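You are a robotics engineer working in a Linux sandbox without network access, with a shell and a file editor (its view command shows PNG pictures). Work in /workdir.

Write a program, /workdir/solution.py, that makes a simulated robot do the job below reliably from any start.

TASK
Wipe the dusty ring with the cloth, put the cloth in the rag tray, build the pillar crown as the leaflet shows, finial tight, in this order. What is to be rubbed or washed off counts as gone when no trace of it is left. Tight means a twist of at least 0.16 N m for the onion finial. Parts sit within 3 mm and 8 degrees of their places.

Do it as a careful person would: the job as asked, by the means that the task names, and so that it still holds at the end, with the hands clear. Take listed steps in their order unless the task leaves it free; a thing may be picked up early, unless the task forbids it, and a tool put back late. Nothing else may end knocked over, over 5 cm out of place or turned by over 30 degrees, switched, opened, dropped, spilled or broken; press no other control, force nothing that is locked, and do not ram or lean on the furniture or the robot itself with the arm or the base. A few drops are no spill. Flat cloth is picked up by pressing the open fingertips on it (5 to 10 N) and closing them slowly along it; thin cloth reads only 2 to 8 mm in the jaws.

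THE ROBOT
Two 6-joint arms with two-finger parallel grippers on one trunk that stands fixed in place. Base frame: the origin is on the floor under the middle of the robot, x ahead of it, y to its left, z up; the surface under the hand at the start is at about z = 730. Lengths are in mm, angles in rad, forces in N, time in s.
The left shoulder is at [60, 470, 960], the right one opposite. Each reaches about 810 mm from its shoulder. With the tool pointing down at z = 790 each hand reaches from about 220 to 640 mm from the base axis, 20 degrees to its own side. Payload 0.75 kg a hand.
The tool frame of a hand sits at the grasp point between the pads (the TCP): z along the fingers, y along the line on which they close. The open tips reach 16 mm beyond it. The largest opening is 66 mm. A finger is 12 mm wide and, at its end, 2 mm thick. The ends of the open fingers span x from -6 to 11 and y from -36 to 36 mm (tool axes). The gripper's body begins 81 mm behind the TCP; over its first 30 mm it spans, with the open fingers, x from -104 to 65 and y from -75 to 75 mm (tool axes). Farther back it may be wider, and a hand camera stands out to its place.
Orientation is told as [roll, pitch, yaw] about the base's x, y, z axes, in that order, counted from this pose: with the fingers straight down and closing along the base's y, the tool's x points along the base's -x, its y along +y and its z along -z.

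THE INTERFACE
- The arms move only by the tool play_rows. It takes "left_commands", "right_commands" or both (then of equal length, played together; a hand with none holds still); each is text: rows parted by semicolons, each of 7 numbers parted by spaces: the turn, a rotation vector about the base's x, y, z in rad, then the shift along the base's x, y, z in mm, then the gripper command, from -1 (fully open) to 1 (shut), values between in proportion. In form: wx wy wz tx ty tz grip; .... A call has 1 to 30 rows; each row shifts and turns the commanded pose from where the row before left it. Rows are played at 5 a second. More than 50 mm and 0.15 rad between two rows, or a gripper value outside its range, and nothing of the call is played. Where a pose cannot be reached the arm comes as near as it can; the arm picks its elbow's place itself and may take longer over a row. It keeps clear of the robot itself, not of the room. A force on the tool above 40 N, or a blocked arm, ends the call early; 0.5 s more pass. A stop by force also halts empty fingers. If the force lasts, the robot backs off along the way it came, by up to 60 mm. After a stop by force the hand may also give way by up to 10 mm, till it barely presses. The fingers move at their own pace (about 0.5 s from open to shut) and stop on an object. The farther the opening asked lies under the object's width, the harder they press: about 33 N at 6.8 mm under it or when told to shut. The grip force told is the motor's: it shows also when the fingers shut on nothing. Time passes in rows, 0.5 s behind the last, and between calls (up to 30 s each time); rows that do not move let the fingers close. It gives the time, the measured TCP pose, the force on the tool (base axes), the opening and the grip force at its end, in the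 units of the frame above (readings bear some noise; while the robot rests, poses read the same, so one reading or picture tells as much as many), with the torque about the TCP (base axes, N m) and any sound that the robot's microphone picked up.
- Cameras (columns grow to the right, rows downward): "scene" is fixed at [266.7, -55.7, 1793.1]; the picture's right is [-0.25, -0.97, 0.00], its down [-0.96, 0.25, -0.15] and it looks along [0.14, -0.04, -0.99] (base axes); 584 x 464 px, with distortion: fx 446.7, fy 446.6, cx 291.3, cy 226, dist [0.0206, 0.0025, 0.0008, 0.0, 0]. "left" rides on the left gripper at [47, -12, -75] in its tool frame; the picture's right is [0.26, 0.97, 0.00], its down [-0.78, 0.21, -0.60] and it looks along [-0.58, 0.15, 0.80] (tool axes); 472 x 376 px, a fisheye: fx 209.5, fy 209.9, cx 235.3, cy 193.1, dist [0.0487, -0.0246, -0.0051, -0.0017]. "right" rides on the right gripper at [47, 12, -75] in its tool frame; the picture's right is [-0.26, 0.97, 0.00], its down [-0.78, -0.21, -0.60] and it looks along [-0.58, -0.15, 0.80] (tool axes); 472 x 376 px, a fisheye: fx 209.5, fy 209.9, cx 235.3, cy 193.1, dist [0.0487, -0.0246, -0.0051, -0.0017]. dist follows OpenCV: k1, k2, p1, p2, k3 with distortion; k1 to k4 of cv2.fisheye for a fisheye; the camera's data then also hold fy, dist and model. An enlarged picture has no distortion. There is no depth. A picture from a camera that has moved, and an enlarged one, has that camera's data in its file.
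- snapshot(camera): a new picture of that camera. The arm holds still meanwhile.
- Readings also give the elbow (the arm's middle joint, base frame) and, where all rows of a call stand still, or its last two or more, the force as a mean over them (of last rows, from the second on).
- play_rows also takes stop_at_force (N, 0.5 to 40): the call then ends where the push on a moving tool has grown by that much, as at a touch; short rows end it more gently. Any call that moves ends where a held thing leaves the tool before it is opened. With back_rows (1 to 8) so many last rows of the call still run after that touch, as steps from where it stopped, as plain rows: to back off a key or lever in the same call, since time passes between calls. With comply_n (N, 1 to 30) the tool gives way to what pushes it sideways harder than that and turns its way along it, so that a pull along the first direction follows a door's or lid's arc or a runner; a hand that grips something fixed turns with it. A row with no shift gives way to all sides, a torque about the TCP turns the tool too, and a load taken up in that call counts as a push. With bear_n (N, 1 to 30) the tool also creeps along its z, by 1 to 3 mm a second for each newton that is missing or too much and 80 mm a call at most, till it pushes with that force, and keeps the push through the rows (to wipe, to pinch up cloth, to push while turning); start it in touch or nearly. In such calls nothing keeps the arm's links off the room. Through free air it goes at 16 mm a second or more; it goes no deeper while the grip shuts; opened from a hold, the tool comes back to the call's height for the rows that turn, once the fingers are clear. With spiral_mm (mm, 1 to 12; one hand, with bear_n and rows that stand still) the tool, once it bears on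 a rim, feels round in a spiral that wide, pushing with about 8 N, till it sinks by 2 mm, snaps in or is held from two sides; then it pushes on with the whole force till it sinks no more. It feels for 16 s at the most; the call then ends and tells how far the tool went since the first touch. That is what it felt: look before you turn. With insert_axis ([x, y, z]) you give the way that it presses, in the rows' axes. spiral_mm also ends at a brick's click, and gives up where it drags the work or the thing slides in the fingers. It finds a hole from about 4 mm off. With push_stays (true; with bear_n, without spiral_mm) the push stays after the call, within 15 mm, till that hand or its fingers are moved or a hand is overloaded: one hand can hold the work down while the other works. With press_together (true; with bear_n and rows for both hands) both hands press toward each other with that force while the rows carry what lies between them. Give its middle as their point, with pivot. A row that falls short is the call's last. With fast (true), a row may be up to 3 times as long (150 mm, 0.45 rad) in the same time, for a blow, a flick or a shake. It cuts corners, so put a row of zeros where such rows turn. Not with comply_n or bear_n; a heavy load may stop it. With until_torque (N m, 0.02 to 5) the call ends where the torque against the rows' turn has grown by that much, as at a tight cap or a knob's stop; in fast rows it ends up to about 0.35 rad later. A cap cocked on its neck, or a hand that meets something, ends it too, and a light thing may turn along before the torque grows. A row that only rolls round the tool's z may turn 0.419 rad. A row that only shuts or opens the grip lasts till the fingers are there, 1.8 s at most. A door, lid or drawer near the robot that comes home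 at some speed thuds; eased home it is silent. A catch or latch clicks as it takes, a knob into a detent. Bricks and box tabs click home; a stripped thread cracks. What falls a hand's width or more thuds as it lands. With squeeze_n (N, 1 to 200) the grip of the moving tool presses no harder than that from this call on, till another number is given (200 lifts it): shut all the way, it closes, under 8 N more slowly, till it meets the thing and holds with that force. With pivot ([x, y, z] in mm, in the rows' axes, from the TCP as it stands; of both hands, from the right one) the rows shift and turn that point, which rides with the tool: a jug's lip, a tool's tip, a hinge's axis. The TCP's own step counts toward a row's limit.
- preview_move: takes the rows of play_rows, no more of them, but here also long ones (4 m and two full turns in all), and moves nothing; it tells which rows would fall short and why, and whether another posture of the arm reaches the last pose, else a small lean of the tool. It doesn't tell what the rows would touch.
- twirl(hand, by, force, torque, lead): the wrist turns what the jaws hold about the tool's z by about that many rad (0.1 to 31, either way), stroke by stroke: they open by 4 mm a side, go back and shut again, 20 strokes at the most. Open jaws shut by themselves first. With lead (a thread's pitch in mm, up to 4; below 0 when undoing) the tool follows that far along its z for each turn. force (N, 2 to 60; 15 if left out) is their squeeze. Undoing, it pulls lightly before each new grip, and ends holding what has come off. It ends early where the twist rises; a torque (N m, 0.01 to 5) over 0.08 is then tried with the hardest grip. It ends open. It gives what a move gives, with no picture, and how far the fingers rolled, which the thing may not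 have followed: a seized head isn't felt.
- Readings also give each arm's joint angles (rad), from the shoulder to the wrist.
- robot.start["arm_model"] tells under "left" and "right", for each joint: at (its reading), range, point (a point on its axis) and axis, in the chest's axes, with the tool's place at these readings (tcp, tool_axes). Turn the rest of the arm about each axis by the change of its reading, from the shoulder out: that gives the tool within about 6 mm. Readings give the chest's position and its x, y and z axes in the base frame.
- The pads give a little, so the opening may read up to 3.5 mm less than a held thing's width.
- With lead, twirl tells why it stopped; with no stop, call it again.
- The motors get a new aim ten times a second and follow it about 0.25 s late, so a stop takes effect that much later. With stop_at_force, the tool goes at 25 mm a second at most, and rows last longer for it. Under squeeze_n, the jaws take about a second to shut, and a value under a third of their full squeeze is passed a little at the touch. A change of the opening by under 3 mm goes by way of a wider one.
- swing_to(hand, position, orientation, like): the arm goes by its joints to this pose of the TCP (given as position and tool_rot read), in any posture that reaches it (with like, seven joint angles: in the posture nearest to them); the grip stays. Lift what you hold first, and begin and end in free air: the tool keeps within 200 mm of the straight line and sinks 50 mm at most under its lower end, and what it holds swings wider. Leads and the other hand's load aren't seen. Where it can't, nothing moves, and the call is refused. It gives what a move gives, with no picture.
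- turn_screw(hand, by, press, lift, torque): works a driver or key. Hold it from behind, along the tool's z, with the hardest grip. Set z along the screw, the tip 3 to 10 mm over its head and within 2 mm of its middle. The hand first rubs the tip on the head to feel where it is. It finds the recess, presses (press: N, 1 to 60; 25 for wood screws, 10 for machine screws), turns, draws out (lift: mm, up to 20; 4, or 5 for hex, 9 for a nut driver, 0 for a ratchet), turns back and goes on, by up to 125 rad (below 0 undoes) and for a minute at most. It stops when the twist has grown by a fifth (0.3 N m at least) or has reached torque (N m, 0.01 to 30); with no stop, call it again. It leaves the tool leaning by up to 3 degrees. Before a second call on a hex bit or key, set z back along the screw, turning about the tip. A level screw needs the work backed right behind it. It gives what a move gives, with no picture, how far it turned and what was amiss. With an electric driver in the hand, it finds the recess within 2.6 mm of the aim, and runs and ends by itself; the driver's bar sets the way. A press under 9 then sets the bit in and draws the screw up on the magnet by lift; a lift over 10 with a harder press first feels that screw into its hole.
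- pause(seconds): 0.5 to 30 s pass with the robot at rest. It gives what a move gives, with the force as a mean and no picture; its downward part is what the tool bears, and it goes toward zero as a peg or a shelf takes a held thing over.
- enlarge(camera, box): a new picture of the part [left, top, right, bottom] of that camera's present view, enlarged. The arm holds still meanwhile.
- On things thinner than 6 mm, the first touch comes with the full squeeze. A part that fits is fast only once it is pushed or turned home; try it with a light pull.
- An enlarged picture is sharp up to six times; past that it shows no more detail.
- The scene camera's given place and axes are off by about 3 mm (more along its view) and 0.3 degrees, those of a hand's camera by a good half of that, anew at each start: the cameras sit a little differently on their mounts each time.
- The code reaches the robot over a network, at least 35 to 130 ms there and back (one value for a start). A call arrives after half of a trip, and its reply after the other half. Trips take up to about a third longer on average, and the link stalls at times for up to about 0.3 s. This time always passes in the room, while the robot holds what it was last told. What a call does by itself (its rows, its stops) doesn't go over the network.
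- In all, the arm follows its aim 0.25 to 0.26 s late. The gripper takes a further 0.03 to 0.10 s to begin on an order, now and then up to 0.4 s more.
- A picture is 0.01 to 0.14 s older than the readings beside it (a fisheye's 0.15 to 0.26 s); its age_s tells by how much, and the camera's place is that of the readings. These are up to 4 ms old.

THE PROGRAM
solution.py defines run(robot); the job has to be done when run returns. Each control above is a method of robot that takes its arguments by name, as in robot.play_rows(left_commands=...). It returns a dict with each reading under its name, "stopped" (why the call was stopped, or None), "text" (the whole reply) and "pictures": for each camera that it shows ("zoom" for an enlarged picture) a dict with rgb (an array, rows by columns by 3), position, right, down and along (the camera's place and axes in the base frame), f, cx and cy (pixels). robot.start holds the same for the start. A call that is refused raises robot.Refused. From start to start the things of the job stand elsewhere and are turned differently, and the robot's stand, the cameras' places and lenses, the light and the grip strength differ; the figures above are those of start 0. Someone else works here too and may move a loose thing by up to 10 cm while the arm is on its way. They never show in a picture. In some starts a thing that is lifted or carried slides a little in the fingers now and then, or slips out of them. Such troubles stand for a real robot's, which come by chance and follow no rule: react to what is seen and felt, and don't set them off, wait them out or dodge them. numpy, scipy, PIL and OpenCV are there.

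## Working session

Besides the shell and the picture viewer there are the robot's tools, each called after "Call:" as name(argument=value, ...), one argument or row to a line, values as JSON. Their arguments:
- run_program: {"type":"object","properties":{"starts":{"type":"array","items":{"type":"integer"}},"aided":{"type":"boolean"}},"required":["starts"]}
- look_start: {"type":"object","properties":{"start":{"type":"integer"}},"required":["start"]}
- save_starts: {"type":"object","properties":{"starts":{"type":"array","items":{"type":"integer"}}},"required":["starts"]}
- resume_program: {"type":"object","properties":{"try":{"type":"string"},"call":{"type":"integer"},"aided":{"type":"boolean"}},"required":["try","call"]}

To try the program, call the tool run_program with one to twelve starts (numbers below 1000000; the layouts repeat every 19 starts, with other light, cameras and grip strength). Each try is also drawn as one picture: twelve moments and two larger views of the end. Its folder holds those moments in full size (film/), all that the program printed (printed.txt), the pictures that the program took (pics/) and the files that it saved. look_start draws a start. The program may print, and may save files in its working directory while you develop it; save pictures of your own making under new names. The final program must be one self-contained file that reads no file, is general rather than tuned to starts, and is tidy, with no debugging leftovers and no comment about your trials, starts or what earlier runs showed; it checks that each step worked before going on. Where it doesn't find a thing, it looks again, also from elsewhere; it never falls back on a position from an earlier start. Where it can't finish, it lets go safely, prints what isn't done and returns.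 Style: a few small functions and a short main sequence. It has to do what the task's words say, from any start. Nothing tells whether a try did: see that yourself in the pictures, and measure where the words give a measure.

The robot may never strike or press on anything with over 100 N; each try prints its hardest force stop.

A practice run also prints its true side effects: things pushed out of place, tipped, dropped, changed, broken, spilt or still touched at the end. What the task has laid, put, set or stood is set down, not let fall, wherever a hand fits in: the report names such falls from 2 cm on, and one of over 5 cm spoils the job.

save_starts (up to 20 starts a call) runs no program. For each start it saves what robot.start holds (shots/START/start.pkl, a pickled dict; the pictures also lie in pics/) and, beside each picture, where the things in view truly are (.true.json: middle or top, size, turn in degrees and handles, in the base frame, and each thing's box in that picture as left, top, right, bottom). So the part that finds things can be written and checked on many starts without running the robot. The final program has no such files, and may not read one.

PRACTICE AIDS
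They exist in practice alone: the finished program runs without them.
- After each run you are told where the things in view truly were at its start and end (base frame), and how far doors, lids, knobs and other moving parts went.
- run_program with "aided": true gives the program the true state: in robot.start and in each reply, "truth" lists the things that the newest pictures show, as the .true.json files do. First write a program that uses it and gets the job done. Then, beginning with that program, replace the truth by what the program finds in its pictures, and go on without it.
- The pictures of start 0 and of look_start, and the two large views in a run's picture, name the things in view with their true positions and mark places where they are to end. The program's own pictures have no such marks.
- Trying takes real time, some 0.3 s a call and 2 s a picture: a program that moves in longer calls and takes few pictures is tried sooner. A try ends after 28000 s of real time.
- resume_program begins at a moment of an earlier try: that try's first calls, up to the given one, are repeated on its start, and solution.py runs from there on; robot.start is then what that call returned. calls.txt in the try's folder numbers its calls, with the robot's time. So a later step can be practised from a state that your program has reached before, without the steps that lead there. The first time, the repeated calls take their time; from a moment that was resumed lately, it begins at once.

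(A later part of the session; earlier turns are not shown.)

```bash
cd /workdir && cat src/h_build.py src/i_cloth.py src/j_main.py
```

```text
# ---------------------------------------------------------------- building

BUILD_REACH, SCREW_REACH = 665, 525  # from the left shoulder to the pillar
WRIST_END = 2.85
TIGHT, ROLL_FRICTION = 0.16, 0.06  # N m


def sweep(bench, shift):
    """The ground that the plate passes over in a slide, or None if it would leave the board or meet the tray."""
    swept = [bench.plate._replace(centre=bench.plate.centre + shift * t, radius=8) for t in np.linspace(0.1, 1, 10)]
    rims = np.array([polygon(box_corners(block, BOARD)[:4], 6)[0] for block in swept])
    return swept if gap_to(bench.board, rims[-1]).max() < 5 and gap_to(bench.tray, rims).min() > 5 else None


def in_the_way(bench, swept):
    return [part for part in bench.loose() if min(gap_to(block, part.block().centre) for block in swept) < part.block().radius]


def hemming(bench, place, parts):
    """How much the plate, in that place, would hinder the hands from getting at these parts."""
    trial = copy(bench)
    trial.parts = [part for part in bench.parts if part.fitted]
    trial.move_plate(place)
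    return sum(np.clip(easiest_grasp(trial, part) - 4, 0, 20) for part in parts if norm(level(part.pose[0] - place)) < 250)


def plan_slide(bench, reach):
    """The best stance at the pillar, the shift that brings it within reach, and the ground that the plate sweeps."""
    place, slides, best = bench.plate.centre, [], (np.inf, None, None, None)
    removal = {part: 3 + easiest_grasp(bench, part) for part in bench.loose()}
    for shift in grid(312, 12, EX, EY):
        distance = norm(level(place + shift - bench.left.shoulder))
        swept = SCREW_REACH - 25 < distance < reach - 5 and sweep(bench, shift)
        if swept:
            blockers = in_the_way(bench, swept)
            effort = norm(shift) / 60 + 3 * (distance > SCREW_REACH) + max(distance - 620, 0) / 12
            slides.append((effort + sum(map(removal.get, blockers)), shift, swept, blockers))
    for effort, shift, swept, blockers in sorted(slides, key=cost_of)[:150]:
        if effort + 1 < best[0]:
            effort += hemming(bench, place + shift, [part for part in bench.loose() if part not in blockers])
            blocks = obstacles(bench, blockers, pillar=False)
            for arm in bench.arms:
                stance = best_stance(bench, arm, upright(place), [ideal_hold(74, 58), ideal_hold(74, 68)], WIDE_OPEN, blocks, shift, back=60)
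                best = min(best, (effort + stance.cost, stance, shift, swept), key=cost_of)
    if best[1] is None:
        raise Trouble('no way to slide the plate within reach')
    return best[1:]


def slide_plate(bench, reach):
    """If the pillar is too far from the left shoulder, take hold of it and slide its plate nearer."""
    while norm(level(bench.plate.centre - bench.left.shoulder)) > reach + 8:
        stance, shift, swept = plan_slide(bench, reach)
        blockers = in_the_way(bench, swept)
        if blockers:
            relay(bench, blockers[0], swept)
            continue
        arm, back = stance.arm, -55 * unit(level(stance.rotation[:, 2]))
        take_turn(bench, arm)
        arm.opening = WIDE_OPEN
        travel(bench, arm, arm.reach(aim(stance, upright(bench.plate.centre))[0] + back + UP * 30, stance.rotation))
        p = aim(stance, upright(sight_stack(bench, arm, 16)[0]))[0]
        arm.move(p + back * 0.7, step=10)
        arm.move(p, step=8)
        arm.grip(0)
        if not arm.grips():
            raise Trouble('the fingers did not close on the pillar')
        start = arm.pose()[0]
        arm.shift(shift, 8)
        bench.move_plate(bench.plate.centre + arm.pose()[0] - start)
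        arm.grip(WIDE_OPEN)
        arm.shift(back + UP * 20)
        sight_stack(bench, arm, 16)


def sight_stack(bench, arm, reach, view=None):
    """Note where the pillar stands; returns the pose of its foot."""
    foot = sight(view or past_hand(bench, arm), 'pillar', bench.stack(), upright(bench.plate.centre), reach, 0.003)
    bench.move_plate(foot[0])
    return foot


def line_up(bench, part, seat, aside):
    """Hold a part over the pillar, or aside from it, and look at both; returns the stance and the pillar's foot."""
    arm, hover = part.holder, STUD_TOP + 16
    stance = best_stance(bench, arm, upright(bench.plate.centre, BOARD + seat), [part.pose], opening_for(part),
                         obstacles(bench, pillar=False), UP * (hover - seat))
    if stance.hold is None:
        raise Trouble('the pillar is out of reach')
    take_turn(bench, arm)
    p, R = aim(stance, upright(bench.plate.centre, BOARD + hover))
    travel(bench, arm, arm.reach(p - R[:, 0] * aside, R))
    view = arm.look()
    if not (check_hold(part, view) and part.held_well()):
        raise Trouble('the %s has shifted in the fingers' % part.name)
    view.hide(place_points(compose(arm.pose(), part.pose), part.solid.hull))
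    foot = sharpen(bench.robot, view, bench.stack(part is not bench.finial), [sight_stack(bench, arm, 14, view)],
                   [2, 2, 2, 0.006, 0.006, 0.006], focus=cuboid((-25, 25), (-25, 25), (PILLAR_TOP - 25, STUD_TOP)))
    return stance._replace(hold=part.pose), foot


def along(pose, height):
    return compose(pose, (UP * height, np.eye(3)))


def height_over(part, foot):
    return compose(part.holder.pose(), part.pose)[0][2] - foot[0][2]


def feel_down(part, stance, foot, entry, depth):
    """Lower a held part to where its hole begins, feeling round for the way if it meets a rim; tells whether it sank by depth."""
    arm, height = part.holder, 20
    while height > 2:
        p, R = aim(stance, along(foot, entry + height))
        arm.move(p, R, step=4)
        if height < 10 and norm(level(arm.pose()[0] - p)) < 1:
            break
        height = min(height, height_over(part, foot) - entry) - 4
    arm.press(5)
    if height_over(part, foot) > entry - depth:
        arm.press(6, spiral_mm=4)
        arm.press(11)
    return height_over(part, foot) < entry - depth


def thread(bench, ring):
    """Lower the held ring over the pillar to its seat."""
    arm, seat = ring.holder, bench.stack_height()
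    stance, foot = line_up(bench, ring, seat, 0)
    if not feel_down(ring, stance, foot, PILLAR_TOP - ring.solid.bore, 9):
        raise Trouble('the %s does not go on' % ring.name)
    if height_over(ring, foot) > seat + 12:
        arm.shift(UP * (seat + 8 - height_over(ring, foot)), 8)
    arm.press(7)
    say('seat', height_over(ring, foot) - seat)
    if abs(height_over(ring, foot) - seat) > 8:
        raise Trouble('the %s does not find its seat' % ring.name)
    ring.fitted = True
    let_go(ring, None, ring.solid.height + 20)


def fit(bench, ring):
    """Put the next ring on the pillar."""
    slide_plate(bench, BUILD_REACH)
    flip(bench, ring)
    fetch(bench, ring)
    thread(bench, ring)


def roll_to(arm, goal, **options):
    """Turn the wrist's last joint alone; tells whether it met with resistance."""
    arm.relax()
    rows = arm.rows(np.linspace(arm.q, np.r_[arm.q[:5], goal], int(abs(goal - arm.q[5]) / 0.145) + 2)[1:])
    return any(arm.play(rows[first:first + 30], **options) or -arm.effort[5] > 0.2 for first in range(0, len(rows), 30))


def start_finial(bench, finial):
    """Set the finial on the stud, turn it, and try with a light pull whether the thread has caught."""
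    arm = bench.left
    fetch(bench, finial)
    stance, foot = line_up(bench, finial, PILLAR_TOP, 48)
    feel_down(finial, stance, foot, STUD_TOP, 2.5)
    say('height', height_over(finial, foot))
    roll_to(arm, -WRIST_END, bear_n=3, until_torque=0.1)
    arm.shift(UP * 10, 4)
    say('height', height_over(finial, foot), arm.effort)
    if arm.effort[2] > -4.5:
        raise Trouble('the thread has not caught')
    arm.relax()
    finial.holder = finial.pose = None


def sight_finial(bench):
    """Where the finial's base is on the stud."""
    bench.finial.fitted = False
    base = sight(past_hand(bench, bench.left), 'finial', FINIAL, upright(bench.plate.centre, BOARD + PILLAR_TOP + 4), 8, 0.003)[0]
    bench.finial.fitted = True
    bench.move_plate(base)
    return base


def regrip(bench, squeeze, height):
    """Let go of the finial, wind the wrist back, and take hold again squarely on its axis."""
    arm = bench.left
    arm.grip(WIDE_OPEN)
    arm.swing(np.r_[arm.q[:5], WRIST_END])
    R = arm.pose()[1]
    arm.move(sight_finial(bench) + UP * height, align(R[:, 2], -UP) @ R, step=3)
    arm.grip(0, squeeze_n=squeeze)
    if not arm.grips():
        raise Trouble('the fingers did not close on the finial')


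def cinch(bench):
    """Bear on the finial's flange, so that the plate stays put, and turn in small steps; returns the twist reached."""
    arm, twists = bench.left, [0, 0]
    regrip(bench, 4, 28)
    arm.press(10, 15)
    arm.grip(0, squeeze_n=200)
    while len(twists) < 26 and twists[-1] < 2.3 * TIGHT and np.mean(twists[-2:]) < 1.6 * TIGHT:
        arm.play(np.outer([1, 0, 0], [0, 0, -0.04, 0, 0, 0]), bear_n=10)
        twists.append(-arm.effort[5] - ROLL_FRICTION)
        say('cinch', '%.3f %.3f' % (arm.q[5], -arm.effort[5]), arm.pose()[0], arm.width)
    return np.mean(twists[-2:])


def tighten(bench):
    """Screw the finial home, stroke by stroke."""
    arm = bench.left
    for _ in range(12):
        regrip(bench, 10, 33)
        met = roll_to(arm, -WRIST_END, until_torque=0.08)
        say('rolled', met, '%.3f %.3f' % (arm.q[5], -arm.effort[5]), arm.pose()[0], arm.width)
        if met and cinch(bench) > 1.2 * TIGHT:
            arm.grip(WIDE_OPEN)
            return arm.shift(UP * 60)
    raise Trouble('the finial does not get tight')


def crown(bench, finial):
    """Put the finial on, unless it is no longer on the table, and tighten it."""
    slide_plate(bench, SCREW_REACH)
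    if finial.pose:
        start_finial(bench, finial)
    else:
        base = level(bench.plate.centre, BOARD + PILLAR_TOP)
        stance = best_stance(bench, bench.left, (base, np.eye(3)), [ideal_hold(56, 0)], WIDE_OPEN, obstacles(bench, pillar=False))
        if stance.hold is None:
            raise Trouble('the pillar is out of reach')
        bench.left.opening = WIDE_OPEN
        travel(bench, bench.left, bench.left.reach(base + UP * 60, stance.rotation))
    tighten(bench)


# ---------------------------------------------------------------- the cloth

def check_cloth(arm):
    if not 0.8 < arm.width < 15:
        raise Trouble('the cloth is not in the fingers')


def over(arm, place, z):
    """The pose of a hand that points down at a place from that height."""
    return level(place, z), tool(np.degrees(np.arctan2(*(place - arm.shoulder)[1::-1])), 0)


def hues(view, points):
    u = view.project(points)
    return np.where(view.shows(u), tint(sample(view.smooth, u), 0, 1), np.nan)


def go_to_cloth(bench):
    """Find the cloth from above and go down over its middle; tells whether it still lies as it did."""
    arm = bench.right
    travel(bench, arm, arm.reach(*over(arm, bench.cloth.centre, 1000)))
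    view = past_hand(bench, arm)
    bench.cloth = find_cloth(bench, [view]) or bench.cloth
    place = level(bench.cloth.centre, bench.surface(bench.cloth.centre))
    travel(bench, arm, arm.reach(*over(arm, place, place[2] + 90)))
    arm.move(place + UP * 34, step=12)
    ground = place + UP * 10 + grid(72, 8, EX, EY)
    say('cloth', place, np.mean(np.abs(hues(past_hand(bench, arm), ground) - hues(view, ground)) > 0.03))
    return np.mean(np.abs(hues(past_hand(bench, arm), ground) - hues(view, ground)) > 0.03) < 0.07


def pick_cloth(bench):
    """Press the open fingertips on the cloth, close them along it and lift it."""
    arm = bench.right
    if not bench.cloth:
        raise Trouble('the cloth is not in sight')
    arm.opening = WIDE_OPEN
    if not go_to_cloth(bench):
        go_to_cloth(bench)
    arm.rest(9, bear_n=6)
    arm.play([np.zeros(6)] * 8, np.linspace(WIDE_OPEN, 0, 8), bear_n=6)
    arm.shift(UP * 160, 25)
    check_cloth(arm)
    bench.cloth_home = bench.cloth_home or bench.cloth
    bench.cloth, bench.cloth_holder = None, arm


def lay_cloth(bench, bed):
    """Lay the held cloth along a diagonal of the tray or of its old place."""
    arm = bench.right
    pose = level(bed.centre, bench.surface(bed.centre) + 22), turn(UP * bed.yaw)
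    holds = [(UP * 16, tool(0, tilt).T) for tilt in (0, 12, 24)]
    blocks = [block for block in obstacles(bench) if block is not bed]
    stance = best_stance(bench, arm, pose, holds, WIDE_OPEN, blocks, UP * 80, range(45, 360, 90))
    if stance.hold is None:
        raise Trouble('no room to lay the cloth down')
    take_turn(bench, arm)
    travel(bench, arm, arm.reach(*aim(stance, above(pose, 90))))
    check_cloth(arm)
    arm.move(*aim(stance, pose), step=12)
    arm.grip(WIDE_OPEN)
    bench.cloth_holder = None
    arm.shift(UP * 110, 20)


def sheen(ring):
    """How strongly the held ring's side mirrors its surroundings; dust blurs that."""
    arm = ring.holder
    view = arm.look()
    check_hold(ring, view)
    pose = compose(arm.pose(), ring.pose)
    view = view.enlarge(arm.robot, place_points(pose, ring.solid.hull))
    eye = place_points(invert(pose), view.eye)
    arcs = [[heading(np.degrees(np.arctan2(eye[1], eye[0])) + a) * r + UP * z for a in range(-54, 55, 3)]
            for r, z in ((30, 4), (30, 8), (25.8, 15), (21.3, 21))]
    shades = np.log(sample(view.smooth, view.project(place_points(pose, np.array(arcs)))).mean(-1) + 10)
    return np.abs(np.diff(shades, 2)).mean()


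def rub(bench, pose, radius):
    """Push the cloth into the presented ring, circle it round three times, and draw it back."""
    right = bench.right
    p, R = facing(bench, pose, -4)
    right.move(p, R)
    circles = [p + radius * min(1, k / 3, (30 - k) / 2) * pose[1] @ heading(36 * k) for k in range(1, 31)]
    right.play(right.rows([right.reach(point, R) for point in circles]))
    right.move(*facing(bench, pose, 100), step=25)
    check_cloth(right)
    bench.left.rest(1)


def wipe(bench, ring):
    """Rub the ring, which the left hand holds, until it shines, and then once more."""
    left, right = bench.arms
    flip(bench, ring)
    pose = present(bench, ring)
    offset = pose[0] - compose(left.pose(), ring.pose)[0]
    right.move(*facing(bench, pose, 100))
    pick_cloth(bench)
    travel(bench, right, right.reach(*facing(bench, pose, 100)))
    shines = [sheen(ring)]
    while len(shines) < 4 or min(shines[-2:]) < 0.08:
        if len(shines) > 10:
            raise Trouble('the dust does not come off')
        p, R = compose(left.pose(), ring.pose)
        rub(bench, (p + offset, R), 19.5 + len(shines) / 2)
        shines.append(sheen(ring))
    say('shines', np.round(np.array(shines) * 100))
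    bench.wiped = True


def in_tray(bench):
    return bench.cloth and gap_to(bench.tray, bench.cloth.centre) < -45


def stow_cloth(bench):
    """Lay the cloth in the tray and see that it lies there."""
    arm = bench.right
    if not in_tray(bench):
        if not bench.cloth_holder:
            pick_cloth(bench)
        lay_cloth(bench, bench.tray)
        travel(bench, arm, raised(arm, arm.q, 1040))
        views = [past_hand(bench, arm)]
        say('tray', bench.tray.centre, find_tray(bench, views), find_cloth(bench, views))
        bench.tray, bench.cloth = find_tray(bench, views) or bench.tray, find_cloth(bench, views)
    if not in_tray(bench):
        raise Trouble('the cloth does not lie in the tray')
    bench.stowed = True


# ---------------------------------------------------------------- the job

def prepare(bench):
    """Find the board, calibrate both arms on it and find the things of the job."""
    find_board(bench, View(bench.robot.start['pictures']['scene']))
    bench.right.swing(PARK)
    if not bench.board:
        bench.left.swing(PARK)
        find_board(bench, View(bench.robot.snapshot(camera='scene')['pictures']['scene']))
    if not bench.board:
        raise Trouble('the board is not in sight')
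    for arm in bench.arms:
        calibrate(bench, arm)
    survey(bench)


def get_clear(bench):
    """Note what has slipped out of the fingers, and take both hands up out of the way."""
    left, right = bench.arms
    for arm in bench.arms:
        arm.rest(2, squeeze_n=200)
    for part in bench.parts:
        if part.holder and not part.holder.grips():
            part.holder = part.pose = None
    if right.width < 0.8:
        bench.cloth_holder = None
    for arm in (right, left):
        if not bench.load(arm):
            arm.grip(WIDE_OPEN)
        if norm(left.pose()[0] - right.pose()[0]) < 120:
            arm.shift(-arm.pose()[1][:, 2] * 70)
        if arm.pose()[0][2] < 940:
            arm.move(*arm.pose(raised(arm, arm.q, 940)), step=12)
        travel(bench, arm, overview(arm))


def take_stock(bench):
    """Get clear, find everything anew and put down what the hands still hold."""
    get_clear(bench)
    if bench.cloth_holder and not bench.wiped:
        lay_cloth(bench, bench.cloth_home)
        travel(bench, bench.right, overview(bench.right))
    survey(bench)
    for part in bench.parts:
        if part.holder:
            put_aside(bench, part)


def persist(bench, step, *things):
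    """Try a step until it works, taking stock after each failure."""
    for attempt in range(6):
        try:
            if attempt:
                take_stock(bench)
            return step(bench, *things)
        except (Trouble, bench.robot.Refused) as trouble:
            reason = trouble
    raise Trouble(reason)


def withdraw(bench):
    """Put down whatever is still held and park both arms."""
    get_clear(bench)
    for part in bench.parts:
        if part.holder:
            put_aside(bench, part)
    if bench.cloth_holder:
        lay_cloth(bench, bench.cloth_home)
    for arm in bench.arms:
        travel(bench, arm, PARK)


def run(robot):
    bench = Bench(robot)
    steps = [('bring the pillar within reach', slide_plate, BUILD_REACH),
             ('wipe the dusty ring', wipe, bench.rings[0]),
             ('put the cloth in the tray', stow_cloth),
             *[('fit the ' + ring.name, fit, ring) for ring in bench.rings],
             ('screw on the finial', crown, bench.finial)]
    try:
        prepare(bench)
        while steps:
            persist(bench, *steps[0][1:])
            steps.pop(0)
    except (Trouble, robot.Refused) as trouble:
        print('Gave up, as %s. Not done: %s.' % (trouble, ', '.join(step[0] for step in steps)))
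    try:
        if bench.plate:
            withdraw(bench)
    except (Trouble, robot.Refused) as trouble:
        print('The hands are not put away, as %s.' % trouble)
```

```bash
cd /workdir && cat dev/harness.py dev/z8.py dev/brief.sh dev/load.py dev/truebench.py dev/mock.py dev/sub.py dev/pics.py dev/tr.py
```

```text
# ---- dev harness
import pickle,time,os,traceback
np.set_printoptions(precision=1,suppress=True,linewidth=200)
class Rec:
    def __init__(s,r): s.r=r; s.Refused=r.Refused; s.start=r.start; s.log=[]; s.t=0; s.truth=[]
    def __getattr__(s,n):
        def f(**k):
            o=getattr(s.r,n)(**k)
            s.log.append((n,k,o)); s.t=o.get('t',s.t)
            if o.get('truth') and n=='snapshot': s.truth=o['truth']
            if o.get('stopped'): say('STOP',o['stopped'])
            for l in o.get('text','').split('\n'):
                if l and n=='play_rows' and not l.startswith(('left','right','chest','t:','stopped')): say('TEXT',l)
            if n in('twirl',): say(k,[l for l in o['text'].split('\n') if not l.startswith(('right_','chest'))])
            return o
        return f
RB=[None]; DEPTH=[0]; T0=time.time()
def say(*a):
    open('log.txt','a').write('%4d %5.0f '%(len(RB[0].log),RB[0].t)+'  '*DEPTH[0]+' '.join(str(x) for x in a)+'\n')
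def _overlay(view,solid,pose,tag):
    im=cv2.resize(view.rgb[...,::-1].astype(np.uint8),None,fx=2,fy=2,interpolation=cv2.INTER_CUBIC)
    for u in view.project(posed_outline(solid,pose,view.eye)[0]):
        if view.shows(u): cv2.circle(im,(int(round(u[0]*2+.5)),int(round(u[1]*2+.5))),1,(255,0,255),-1)
    cv2.imwrite('ov_%03d_%s.jpg'%(len(RB[0].log),tag),im)
_locate=locate
def locate(view,solid,guesses,*a,**k):
    r=_locate(view,solid,guesses,*a,**k)
    if view.fisheye or k.get('tries',3)!=2:
        tag='r%dh%d'%(solid.radius,solid.height)
        ax=r.pose[1][:,2]
        say('fit',tag,'q%.2f'%r.quality,r.pose[0],'moved',r.pose[0]-guesses[0][0],'lean',np.degrees(ax[:2]),_true(solid,r.pose)); _overlay(view,solid,r.pose,tag)
    return r
def _wrap(name):
    g=globals()[name]
    def f(*a,**k):
        say(name,*[getattr(x,'name',None) or getattr(x,'side',None) or ('cost %.1f %s tilt %.0f az %.0f'%(x.cost,x.arm.side,angle(x.rotation[:,2],-UP),np.degrees(np.arctan2(-x.rotation[1,0],-x.rotation[0,0]))) if isinstance(x,Stance) else x if isinstance(x,(np.ndarray,int,float)) else '') for x in a[1:]]); DEPTH[0]+=1
        try: return g(*a,**k)
        except Trouble as e: say('TROUBLE',e); raise
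        finally: DEPTH[0]-=1
    globals()[name]=f
for _n in 'survey calibrate pick set_down relay thread slide_plate wipe pick_cloth stow_cloth flip start_finial tighten take_stock present fit crown lay_cloth withdraw'.split():
    if _n in globals(): _wrap(_n)
def _wm(name):
    g=getattr(Arm,name)
    def f(self,p,*a,**k):
        n=len(RB[0].log); g(self,p,*a,**k); say(name,self.side[0],p,'err',self.pose()[0]-p,'calls',len(RB[0].log)-n,'E',self.effort,'w',self.width)
    setattr(Arm,name,f)
_wm('move')
def _true(solid,pose):
    c=pose[0]+pose[1][:,2]*(74.5 if solid.height==149 else solid.height/2)
    T=[t for t in RB[0].truth if 'centre' in t and 'size' in t and (solid.height==149)==('plate' in t['name']) and abs(t['size'][2]-solid.height)<3]
    if not T: return ''
    t=min(T,key=lambda t:norm(c-t['centre'])); return 'vs true %s tilt %s'%(c-t['centre'],t.get('tilt'))
def sharpen(robot,view,solid,guesses,spread,frame=np.eye(3),focus=None):
    pose=guesses[0]; view=view.enlarge(robot,place_points(pose,solid.hull if focus is None else focus))
    r=max((refine(view,solid,g,spread,frame,(10,7,5,3,3)) for g in guesses),key=lambda f:f.score); tag='Zr%dh%d'%(solid.radius,solid.height)
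    say(' zoom q%.2f'%r.quality,r.pose[0],'moved',r.pose[0]-pose[0],'lean',np.degrees(r.pose[1][:2,2]),_true(solid,r.pose)); _overlay(view,solid,r.pose,tag)
    return r.pose
_press=Arm.press
def _pr(self,*a,**k):
    p=self.pose()[0]; r=_press(self,*a,**k); say('press',a[0],k,'went',self.pose()[0]-p,'E',self.effort,'w',self.width,[l for l in RB[0].log[-1][2]['text'].split('\n') if not l.startswith(('left','right','chest','t:','stopped'))]); return r
Arm.press=_pr
def dev(robot,main):
    RB[0]=robot=Rec(robot)
    try: main(robot)
    except Trouble as e: print('TROUBLE',e)
    except Exception as e: say(traceback.format_exc()); print('CRASH',repr(e))
    finally: pickle.dump((robot.start,robot.log),open('rec.pkl','wb')); say('end; real %.0f s'%(time.time()-T0))
_run=run
def begin(robot):
    b=Bench(robot); prepare(b); return b
def run(robot): dev(robot,_run)
#!/bin/bash
# key lines of a run's log
grep -v " move \| zoom\| fit r\|  slide_plate\|  flip \|TEXT" runs/$1/log.txt | sed 's/; the commanded pose is now the measured one//; s/ E \[[^]]*\]//; s/ {} / /; s/ \[\]$//' | awk '{k=$0; sub(/^ *[0-9]+ +[0-9]+ +/,"",k); if (k!=p) print; p=k}' | cut -c1-${2:-150}
import glob,pickle,json,sys,os
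os.chdir('/workdir')
for f in sorted(glob.glob('src/[a-y]_*.py')): exec(compile(open(f).read(),f,'exec'))
np.set_printoptions(precision=2, suppress=True, linewidth=170)
class Fake:
    def __init__(s,n): s.start=pickle.load(open(f'shots/{n}/start.pkl','rb'))
def truth_at(s):
    t={}
    for c in ['scene','left','right']:
        for th in json.load(open(f'shots/{s%19}/pics/000_{c}.true.json'))['things']:
            if 'centre' in th: t[(th['name'],tuple(th['centre']))]=th
    return list(t.values())
def draw(v,P,s=2,col=(255,0,255),im=None,pose=None):
    if im is None: im=cv2.resize(v.rgb[...,::-1].astype(np.uint8),None,fx=s,fy=s,interpolation=cv2.INTER_CUBIC)
    for u in v.project(np.reshape(P,(-1,3)),pose):
        if np.abs(u).max()<3000: cv2.circle(im,(int(round((u[0]+.5)*s-.5)),int(round((u[1]+.5)*s-.5))),1 if s>1.5 else 0,col,-1)
    return im
def sheet(ims,cols,out='/tmp/a.png',sc=1):
    H=max(i.shape[0] for i in ims);W=max(i.shape[1] for i in ims); S=np.zeros((-(-len(ims)//cols)*H,cols*W,3),np.uint8)
    for k,i in enumerate(ims): S[k//cols*H:k//cols*H+i.shape[0],k%cols*W:k%cols*W+i.shape[1]]=i
    cv2.imwrite(out,cv2.resize(S,None,fx=sc,fy=sc,interpolation=cv2.INTER_AREA))
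class Replay:
    def __init__(s,d):
        s.start,s.log=pickle.load(open(d+'/rec.pkl','rb'))
    def snapshot(s,camera): return s.log[0][2]
    def enlarge(s,camera,box): return min((l for l in s.log if l[0]=='enlarge'),key=lambda l:np.abs(np.subtract(l[1]['box'],box)).sum())[2]
class Replay2:
    """replays a full call log; enlarge returns the nearest recorded box of that camera"""
    def __init__(s,d):
        s.start,s.log=pickle.load(open(d+'/rec.pkl','rb')); s.seq=[l for l in s.log if l[0]!='enlarge']
    def enlarge(s,camera,box): return min((l for l in s.log if l[0]=='enlarge' and l[1]['camera']==camera),key=lambda l:np.abs(np.subtract(l[1]['box'],box)).sum())[2]
    def __getattr__(s,n):
        def f(**k):
            if not s.seq: raise Trouble('log ended')
            l=s.seq.pop(0); assert l[0]==n,(l[0],n); return l[2]
        return f
class Replay3:
    """moves return the last reading before the next recorded snapshot"""
    def __init__(s,d):
        s.start,s.log=pickle.load(open(d+'/rec.pkl','rb')); s.snaps=[i for i,l in enumerate(s.log) if l[0]=='snapshot']; s.k=0
    def play_rows(s,**k):
        i=s.snaps[min(s.k,len(s.snaps)-1)]
        return dict(next(l[2] for l in s.log[i::-1] if l[0]=='play_rows'),stopped=None)
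    def snapshot(s,camera):
        l=s.log[s.snaps[s.k]]; s.k+=1; assert l[1]['camera']==camera,(l[1],camera); return l[2]
    def enlarge(s,camera,box):
        i=s.snaps[s.k-1]; j=next((j for j in range(i,len(s.log)) if s.log[j][0]=='play_rows'),len(s.log))
        return min((l for l in s.log[i:j] if l[0]=='enlarge' and l[1]['camera']==camera),key=lambda l:np.abs(np.subtract(l[1]['box'],box)).sum())[2]
    def goto(s,n,b):
        """make call number n (1-based, a snapshot) the next one"""
        s.k=s.snaps.index(n-1); r=s.play_rows()
        for a in b.arms: a.read(r)
def replayed(d):
    R=Replay3(d); b=Bench(R); find_board(b,View(R.start['pictures']['scene']))
    for a in b.arms: calibrate(b,a)
    return b
exec(open('/workdir/dev/load.py').read())
import time
def true_bench(s):
    b=Bench(Fake(s)); T=truth_at(s); g=lambda n:[t for t in T if n in t['name']]
    B={}
    for k in [s]+[x for x in range(300,360) if x%19==s]:
        for c in ['scene','left','right']:
            for th in json.load(open(f'shots/{k}/pics/000_{c}.true.json'))['things']:
                if 'centre' in th: B.setdefault(th['name'],{})[tuple(th['centre'])]=th
    g=lambda n:[t for k in B if n in k for t in B[k].values()]
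    yaw=lambda t:np.radians(t.get('turn',t.get('yaw_deg',t.get('turn_deg',0))))
    t=g('board')[0]; b.board=Block(level(t['centre']),BOARD_SIZE,np.pi/2,0,BOARD)
    t=g('tray')[0]; b.tray=Block(level(t['centre']),TRAY_SIZE,yaw(t),0,767)
    t=g('plate')[0]; b.plate=Block(level(t['centre']),PLATE_SIZE,yaw(t),0,752)
    t=g('cloth')[0]; b.cloth=Block(level(t['centre']),(170,170),0,0,770)
    for p,t in zip(b.parts,[g('dusty')[0],g('band')[0],g('globe')[0],g('band')[-1],g('bright')[0],g('finial')[0]]): p.pose=upright(t['centre'])
    return b
if __name__=='__main__':
  print(truth_at(0)[0])
  for s in range(19):
    b=true_bench(s); o=[]; t0=time.time()
    for p in b.rings:
        st=grasp_for(b,b.left,p,BUILD_TILTS); o.append('%4.1f'%st.cost)
        if p is b.rings[4]: o.append('R%4.1f'%grasp_for(b,b.right,p,BUILD_TILTS).cost)
        seat=b.stack_height()
        blocks = [block for block in obstacles(b,p) if norm(level(block.centre - b.plate.centre)) > 5]
        st=best_stance(b,b.left,upright(b.plate.centre,BOARD+seat),[st.hold or ideal_hold(p,45)],opening_for(p),blocks,164-seat); o.append('(%4.1f)'%st.cost)
        p.fitted=True; p.pose=upright(b.plate.centre,BOARD+seat)
    print(s,round(norm(level(b.plate.centre-b.left.shoulder))),*o,'fin R %.1f'%grasp_for(b,b.right,b.finial,ANY_TILTS).cost,round(time.time()-t0,1))
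# offline mock: python3 dev/mock.py layouts...   (runs solution.py's run() with ideal motion and stubbed vision)
import sys,os,pickle,json,time,shutil
sys.argv,ARGS=sys.argv[:1],sys.argv[1:]
exec(open('/workdir/dev/truebench.py').read().split("if __name__")[0])
_tb=true_bench
TB={int(s):_tb(int(s)) for s in ARGS}
src=open('/workdir/solution.py').read().replace('# ---- dev harness','exec(STUBS)\n# ---- dev harness')
STUBS='''
COMPLIANCE=COMPLIANCE*0
def shoulder_load(q): return 0
def locate(view,solid,guesses,*a,**k): return Sighting(50,.5,guesses[0],solid)
def refine(view,solid,pose,*a,**k): return Sighting(50,.5,pose,solid)
def calibrate(b,a): a.swing(PARK)
def find_board(b,v): M.b=b; b.board=Block(*M.T.board)
def survey(b):
    for a in b.arms: a.opening=0; a.swing(overview(a))
    if b.plate is None:
        b.tray,b.plate,b.cloth=[Block(*x) for x in (M.T.tray,M.T.plate,M.T.cloth)]
        for p,t in zip(b.parts,M.T.parts): p.pose=t.pose
def find_tray(b,v): return b.tray
def find_cloth(b,v): return b.cloth or b.tray
def sheen(r): return .3
_V=View.__init__; _C={}
def _vi(self,picture,pose=None,camera='scene'):
    if not _C: _V(self,picture,pose,camera); _C.update(vars(self))
    vars(self).update(_C); self.covers=[]; self.camera=camera; self.clear=self.clear.copy()
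    if pose: self.eye,self.axes=pose
View.__init__=_vi
'''
class Mock:
    Refused=RuntimeError
    def __init__(s,n):
        s.start=Fake(n).start; s.T=TB[n]; s.t=0; s.b=None; s.A={a.side:a for a in s.T.arms}; s.w={'left':66.,'right':66.}
        s.cmd={k:a.forward(a.q) for k,a in s.A.items()}; s.q={k:a.q for k,a in s.A.items()}; s.low=[]; s.holding={}
    def reply(s):
        o={'t':s.t,'stopped':None,'text':'','pictures':{}}
        for k,a in s.A.items(): o.update({k+'_joint angles':np.insert(s.q[k],2,0),k+'_position':a.forward(s.q[k])[0],k+'_width':s.w[k],k+'_wrist_force':[0,0,-22*getattr(s,'pull',0)],k+'_ft_torque':[0,0,.35],k+'_finger_force':30})
        return o
    def snapshot(s,camera): return {'pictures':{camera:s.start['pictures'][camera]}}
    def enlarge(s,camera,box): assert box[2]>box[0] and box[3]>box[1]; return {'pictures':{'zoom':s.start['pictures']['scene']}}
    def twirl(s,hand,**k): s.t+=20; s.w[hand]=50; return dict(s.reply(),text='the twist rose',stopped='twist')
    def pause(s,seconds): s.t+=seconds; return s.reply()
    def play_rows(s,**k):
        side='left' if 'left_commands' in k else 'right'; a=s.A[side]; arm=getattr(s.b,side); b=s.b
        rows=np.array([r.split() for r in k[side+'_commands'].split(';')],float); assert 1<=len(rows)<=30; s.t+=len(rows)*.2+.6
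        s.pull=getattr(s,'caught',0)
        s.caught=bool(k.get('until_torque') and k.get('bear_n'))
        for r in rows:
            assert norm(r[3:6])<=50 and (norm(r[:3])<=.15) and -1<=r[6]<=1,r
            s.cmd[side]=s.cmd[side][0]+r[3:6],turn(r[:3])@s.cmd[side][1]
            q=a.solve(*s.cmd[side]); assert q is not None,('unreachable',s.cmd[side][0])
            if q[4]<.25 or abs(q[3])>3 or abs(q[5])>3: s.low.append((len(G['RB'][0].log),'wrist',round(q[4],2)))
            if b.plate:
                pts=arm.body(q,np.vstack(G['fingers'](s.w[side])+G['PALM']+b.load(arm)))
                room=G['clearance']([x for x in G['obstacles'](b,pillar=False)[:4]],pts)
                other=b.arms[side=='left']; op=other.body(other.q,np.vstack(G['PALM'])); gap=norm(arm.body(q,np.vstack(G['PALM']))[::3,None]-op[::2]).min()
                if room<0 or gap<24: s.low.append((len(G['RB'][0].log),round(room),round(gap)))
        held=[p for p in b.parts if p.holder is arm]
        if k.get('bear_n') and held:
            foot=compose(a.forward(q),held[0].pose)[0]
            floor=BOARD+(b.stack_height() if norm(level(foot-b.plate.centre))<9 else 0)
            s.cmd[side]=s.cmd[side][0]-UP*min(foot[2]-floor,80 if k.get('spiral_mm') else 3.2*len(rows)),s.cmd[side][1]; q=a.solve(*s.cmd[side])
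        s.q[side]=q; w=(1-r[6])*33; p=a.forward(s.q[side])[0]
        if w>=s.w[side] or w>30: s.holding[side]=0
        if w<5 and not s.holding.get(side):
            near=[(norm(p-(compose(x.holder.pose(),x.pose) if x.holder else x.pose)[0]-UP*x.solid.pinch*.5),2*x.solid.radius-4) for x in b.parts if x.pose]
            if b.plate: near+=[(norm(p-level(b.plate.centre,820))+5,24.5)]
            if b.plate and b.finial.fitted: near+=[(norm(p-level(b.plate.centre,912)),40)]
            if b.cloth: near+=[(norm(p-level(b.cloth.centre,760)),2.5)]
            d,ww=min(near+[(45,0)]); s.holding[side]=ww
        s.w[side]=max(w,s.holding.get(side,0))
        if k.get('until_torque'):
            s.n=getattr(s,'n',0)+1
            if s.n>6: return dict(s.reply(),stopped='torque')
        return s.reply()
for n in TB:
    d='/tmp/mock%d'%n; shutil.rmtree(d,ignore_errors=True); os.makedirs(d); os.chdir('/workdir'); M=Mock(n); os.chdir(d)
    G={'STUBS':STUBS,'M':M}; t0=time.time(); exec(compile(src,'/workdir/solution.py','exec'),G); G['_overlay']=lambda *a:0
    G['run'](M); L=open('log.txt').read()
    print(n,'t %.0f calls %d cpu %.0f'%(M.t,len(G['RB'][0].log),time.time()-t0),'relays',L.count('relay'),'low',{k:(r,g) for k,r,g in M.low})
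    if 'Traceback' in L: print(L[L.index('Traceback'):][-500:])
import os
def _p(f): return next(p for p in (f if f[0]=='/' else '/workdir/'+f,'/workdir/src/'+f,'/workdir/dev/'+f) if os.path.exists(p))
def sub(f,a,b,c=1):
    f=_p(f); s=open(f).read(); assert a in s,(f,a); open(f,'w').write(s.replace(a,b,c))
def cut(f,a,b,new=''):
    f=_p(f); s=open(f).read(); i=s.index(a); j=s.index(b,i) if b else len(s); open(f,'w').write(s[:i]+new+s[j:])
import pickle,sys,cv2,numpy as np
# pics.py cols scale run:call,call,... [run:...]
ims=[]
for a in sys.argv[3:]:
    r,cs=a.split(':'); s,l=pickle.load(open('/workdir/runs/%s/rec.pkl'%r,'rb'))
    for c in cs.split(','):
        o=l[int(c)-1][2]; im=np.ascontiguousarray(np.asarray(list(o['pictures'].values())[0]['rgb'])[...,::-1]); sc=float(sys.argv[2])
        im=cv2.resize(im,None,fx=sc,fy=sc,interpolation=cv2.INTER_AREA); cv2.putText(im,r.split('start')[1]+':'+c,(3,14),0,.5,(0,255,255),1); ims.append(im)
cols=int(sys.argv[1]); H=max(i.shape[0] for i in ims);W=max(i.shape[1] for i in ims); S=np.zeros((-(-len(ims)//cols)*H,cols*W,3),np.uint8)
for k,i in enumerate(ims): S[k//cols*H:k//cols*H+i.shape[0],k%cols*W:k%cols*W+i.shape[1]]=i
cv2.imwrite('/tmp/a.png',S); print(S.shape)
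import pickle,sys,numpy as np
# tr.py run first last side name...
s,l=pickle.load(open('/workdir/runs/%s/rec.pkl'%sys.argv[1],'rb')); a,b=int(sys.argv[2]),int(sys.argv[3]); h=sys.argv[4]
for i in range(a-1,b):
    n,k,o=l[i]
    if n!='play_rows': continue
    print(i+1,o[h+'_position'],np.round(np.degrees(o[h+'_tool_rot'])).astype(int),'F',o[h+'_wrist_force'],'w',o[h+'_width'],{x:y for x,y in k.items() if 'comm' not in x and 'axis' not in x} or '',[(t['name'][:6],[int(v) for v in t['centre']],t.get('tilt')) for t in o.get('truth',[]) if any(w in t['name'] for w in sys.argv[5:]) and 'centre' in t])
```

```bash
cd /workdir && ls runs/043_start46 && grep -v '^ *[0-9]* play\|snapshot\|enlarge' runs/043_start46/log.txt | cut -c1-220 | tail -50
```

```text
calls.txt
film
film.png
log.txt
ov_042_r30h24.jpg
ov_064_r30h24.jpg
ov_066_r30h24.jpg
ov_067_Zr30h24.jpg
ov_071_r30h24.jpg
ov_072_Zr30h24.jpg
ov_077_r30h24.jpg
ov_089_r30h24.jpg
ov_090_Zr30h24.jpg
ov_096_r30h24.jpg
ov_097_Zr30h24.jpg
ov_103_r30h24.jpg
ov_104_Zr30h24.jpg
ov_110_r30h24.jpg
ov_111_Zr30h24.jpg
ov_122_r30h24.jpg
ov_123_Zr30h24.jpg
ov_123_r12h149.jpg
ov_124_Zr12h149.jpg
ov_135_r18h16.jpg
ov_137_r18h16.jpg
ov_138_Zr18h16.jpg
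ov_142_r18h16.jpg
ov_143_Zr18h16.jpg
ov_145_r18h16.jpg
ov_146_Zr18h16.jpg
ov_146_r30h149.jpg
ov_147_Zr12h149.jpg
ov_158_r28h44.jpg
ov_160_r28h44.jpg
ov_161_Zr28h44.jpg
ov_165_r28h44.jpg
ov_166_Zr28h44.jpg
ov_168_r28h44.jpg
ov_169_Zr28h44.jpg
ov_169_r30h149.jpg
ov_170_Zr12h149.jpg
ov_180_r18h16.jpg
ov_182_r18h16.jpg
ov_183_Zr18h16.jpg
ov_187_r18h16.jpg
ov_188_Zr18h16.jpg
ov_190_r18h16.jpg
ov_191_Zr18h16.jpg
ov_191_r30h149.jpg
ov_192_Zr12h149.jpg
ov_202_r24h24.jpg
ov_204_r24h24.jpg
ov_205_Zr24h24.jpg
ov_209_r24h24.jpg
ov_210_Zr24h24.jpg
ov_214_r24h24.jpg
ov_219_r24h24.jpg
ov_220_Zr24h24.jpg
pics
printed.txt
rec.pkl
solution.py
 192   454      zoom q0.06 [563.  126.3 742.1] moved [-0.4  0.3  0.3] lean [0.1 0.3] vs true [ 6.1 -5.4  0.6] tilt 0
 193   458     move l [558.4 126.1 919.3] err [-0.3 -1.3 -1.5] calls 1 E [ 0.1  2.2  1.8 -0.1 -0.4 -0.1] w 34.5
 194   459     move l [558.3 126.1 913.7] err [-0.6 -0.5 -2. ] calls 1 E [ 0.1  2.   1.  -0.1  0.2 -0.1] w 34.5
 195   461     move l [558.3 126.1 907.7] err [-0.2  0.5 -2. ] calls 1 E [ 0.2  2.2  1.8 -0.1 -0.4 -0.1] w 34.5
 196   463     press 5 {} went [ -0.1  -0.9 -24. ] E [ 0.   2.3  1.9 -0.1 -0.4 -0.1] w 34.5 []
 197   465     move l [558.  125.7 866.2] err [ 0.4 -0.2 -2.3] calls 1 E [-0.3  2.3  1.9 -0.1 -0.4 -0.1] w 34.5
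 198   467     press 7 {} went [ 0.4 -0.4 -5.7] E [-0.9  4.8  2.4 -0.1 -0.6  0. ] w 34.5 []
 198   467     seat 0.05967208509332522
 200   471     move l [558.6 125.1 894.6] err [ -3.7   1.7 -13.9] calls 1 E [-0.1 -3.9 -2.4  0.1  0.4  0. ] w 54.6
 200   471 fit bright ring
 200   471   slide_plate 665
 200   471   flip bright ring
 200   471     present bright ring 30
 200   471       pick bright ring cost 1.8 left tilt 45 az 80
 202   477         fit r24h24 q0.44 [533.6 382.3 740.7] moved [-3.   0.1 -1.3] lean [ 0.1 -0. ] vs true [ 4.6 -6.7 -1.3] tilt 0
 203   479         move l [532.8 377.8 794.2] err [-0.8  0.1 -2.4] calls 1 E [-0.4  2.3  1.9 -0.1 -0.4  0. ] w 65.7
 204   479         fit r24h24 q0.40 [533.8 381.9 740.9] moved [ 0.2 -0.4  0.2] lean [0.2 0.1] vs true [ 4.8 -7.  -1.1] tilt 0
 205   479          zoom q0.36 [533.6 381.8 741.3] moved [-0.2 -0.1  0.4] lean [-0.2  0.2] vs true [ 4.6 -7.2 -0.7] tilt 0
 206   482         move l [532.7 377.3 760.9] err [0.9 0.1 0.4] calls 1 E [-0.5  3.4 -1.1 -0.2 -0.3  0.1] w 66.0
 208   485         move l [534.3 377.2 791.1] err [ 2.5 -0.8  5.7] calls 1 E [ 0.1 -4.   1.   0.1  0.4 -0. ] w 48.8
 209   485         fit r24h24 q0.34 [537.2 381.  778. ] moved [-0.8  0.5  1.1] lean [-1.5 -1.3] vs true [ 3.9 -7.3  1. ] tilt 1
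 210   485          zoom q0.32 [537.  380.6 777.3] moved [-0.2 -0.4 -0.7] lean [-1.2  0.8] vs true [ 3.7 -7.2  0.3] tilt 1
 213   501       move r [401.9 -54.6 965.8] err [-0.6  2.6  0.7] calls 1 E [ 0.4  2.3 -1.8 -0.  -0.4 -0. ] w 65.8
 214   501       fit r24h24 q0.35 [394.8 -14.6 928.8] moved [ 2.7  1.6 -5.8] lean [-14.3  44.7] vs true [ 8.8 -4.3 -3.1] tilt 127
 215   505     move r [394.5 -18.6 932.9] err [ 1.3 -3.1  1.3] calls 1 E [ 0.2  2.5 -1.5  0.1 -0.4  0. ] w 65.8
 218   510     move l [402.4  70.1 924. ] err [-1.2  0.5  2.2] calls 1 E [-0.6 -3.2  1.5 -0.2  0.4 -0.1] w 65.8
 219   510     fit r24h24 q0.27 [390.    3.4 915.5] moved [ 1. -1.  1.] lean [ 12.9 -44.8] vs true [ 8.7 -6.9 -1.5] tilt 126
 220   510      zoom q0.34 [389.8   3.  916.8] moved [-0.2 -0.5  1.2] lean [ 12.6 -44.6] vs true [ 8.5 -7.4 -0.2] tilt 126
 220   510     TROUBLE no way to bring the bright ring to the left hand
 220   510   TROUBLE no way to bring the bright ring to the left hand
 220   510 take_stock
 223   521   move r [382.1 -63.2 986.8] err [-1.5  1.3  0.5] calls 1 E [-0.4 -3.9  1.1 -0.1  0.4 -0. ] w 48.9
 226   526   move l [400.7  71.5 940. ] err [ 1.7 -0.5  2.7] calls 1 E [-0.  -3.5  0.8 -0.1 -0.4 -0. ] w 65.8
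 227   532   survey
 237   547   TROUBLE no way to bring the bright ring to the left hand
 237   547 take_stock
 242   567   survey
 252   582   TROUBLE no way to bring the bright ring to the left hand
 252   582 take_stock
 257   601   survey
 267   616   TROUBLE no way to bring the bright ring to the left hand
 267   616 take_stock
 272   636   survey
 282   651   TROUBLE no way to bring the bright ring to the left hand
 282   651 take_stock
 287   671   survey
 297   685   TROUBLE no way to bring the bright ring to the left hand
 297   685 withdraw
 302   705   TROUBLE no way to bring the bright ring to the left hand
 302   705 end; real 1759 s
```

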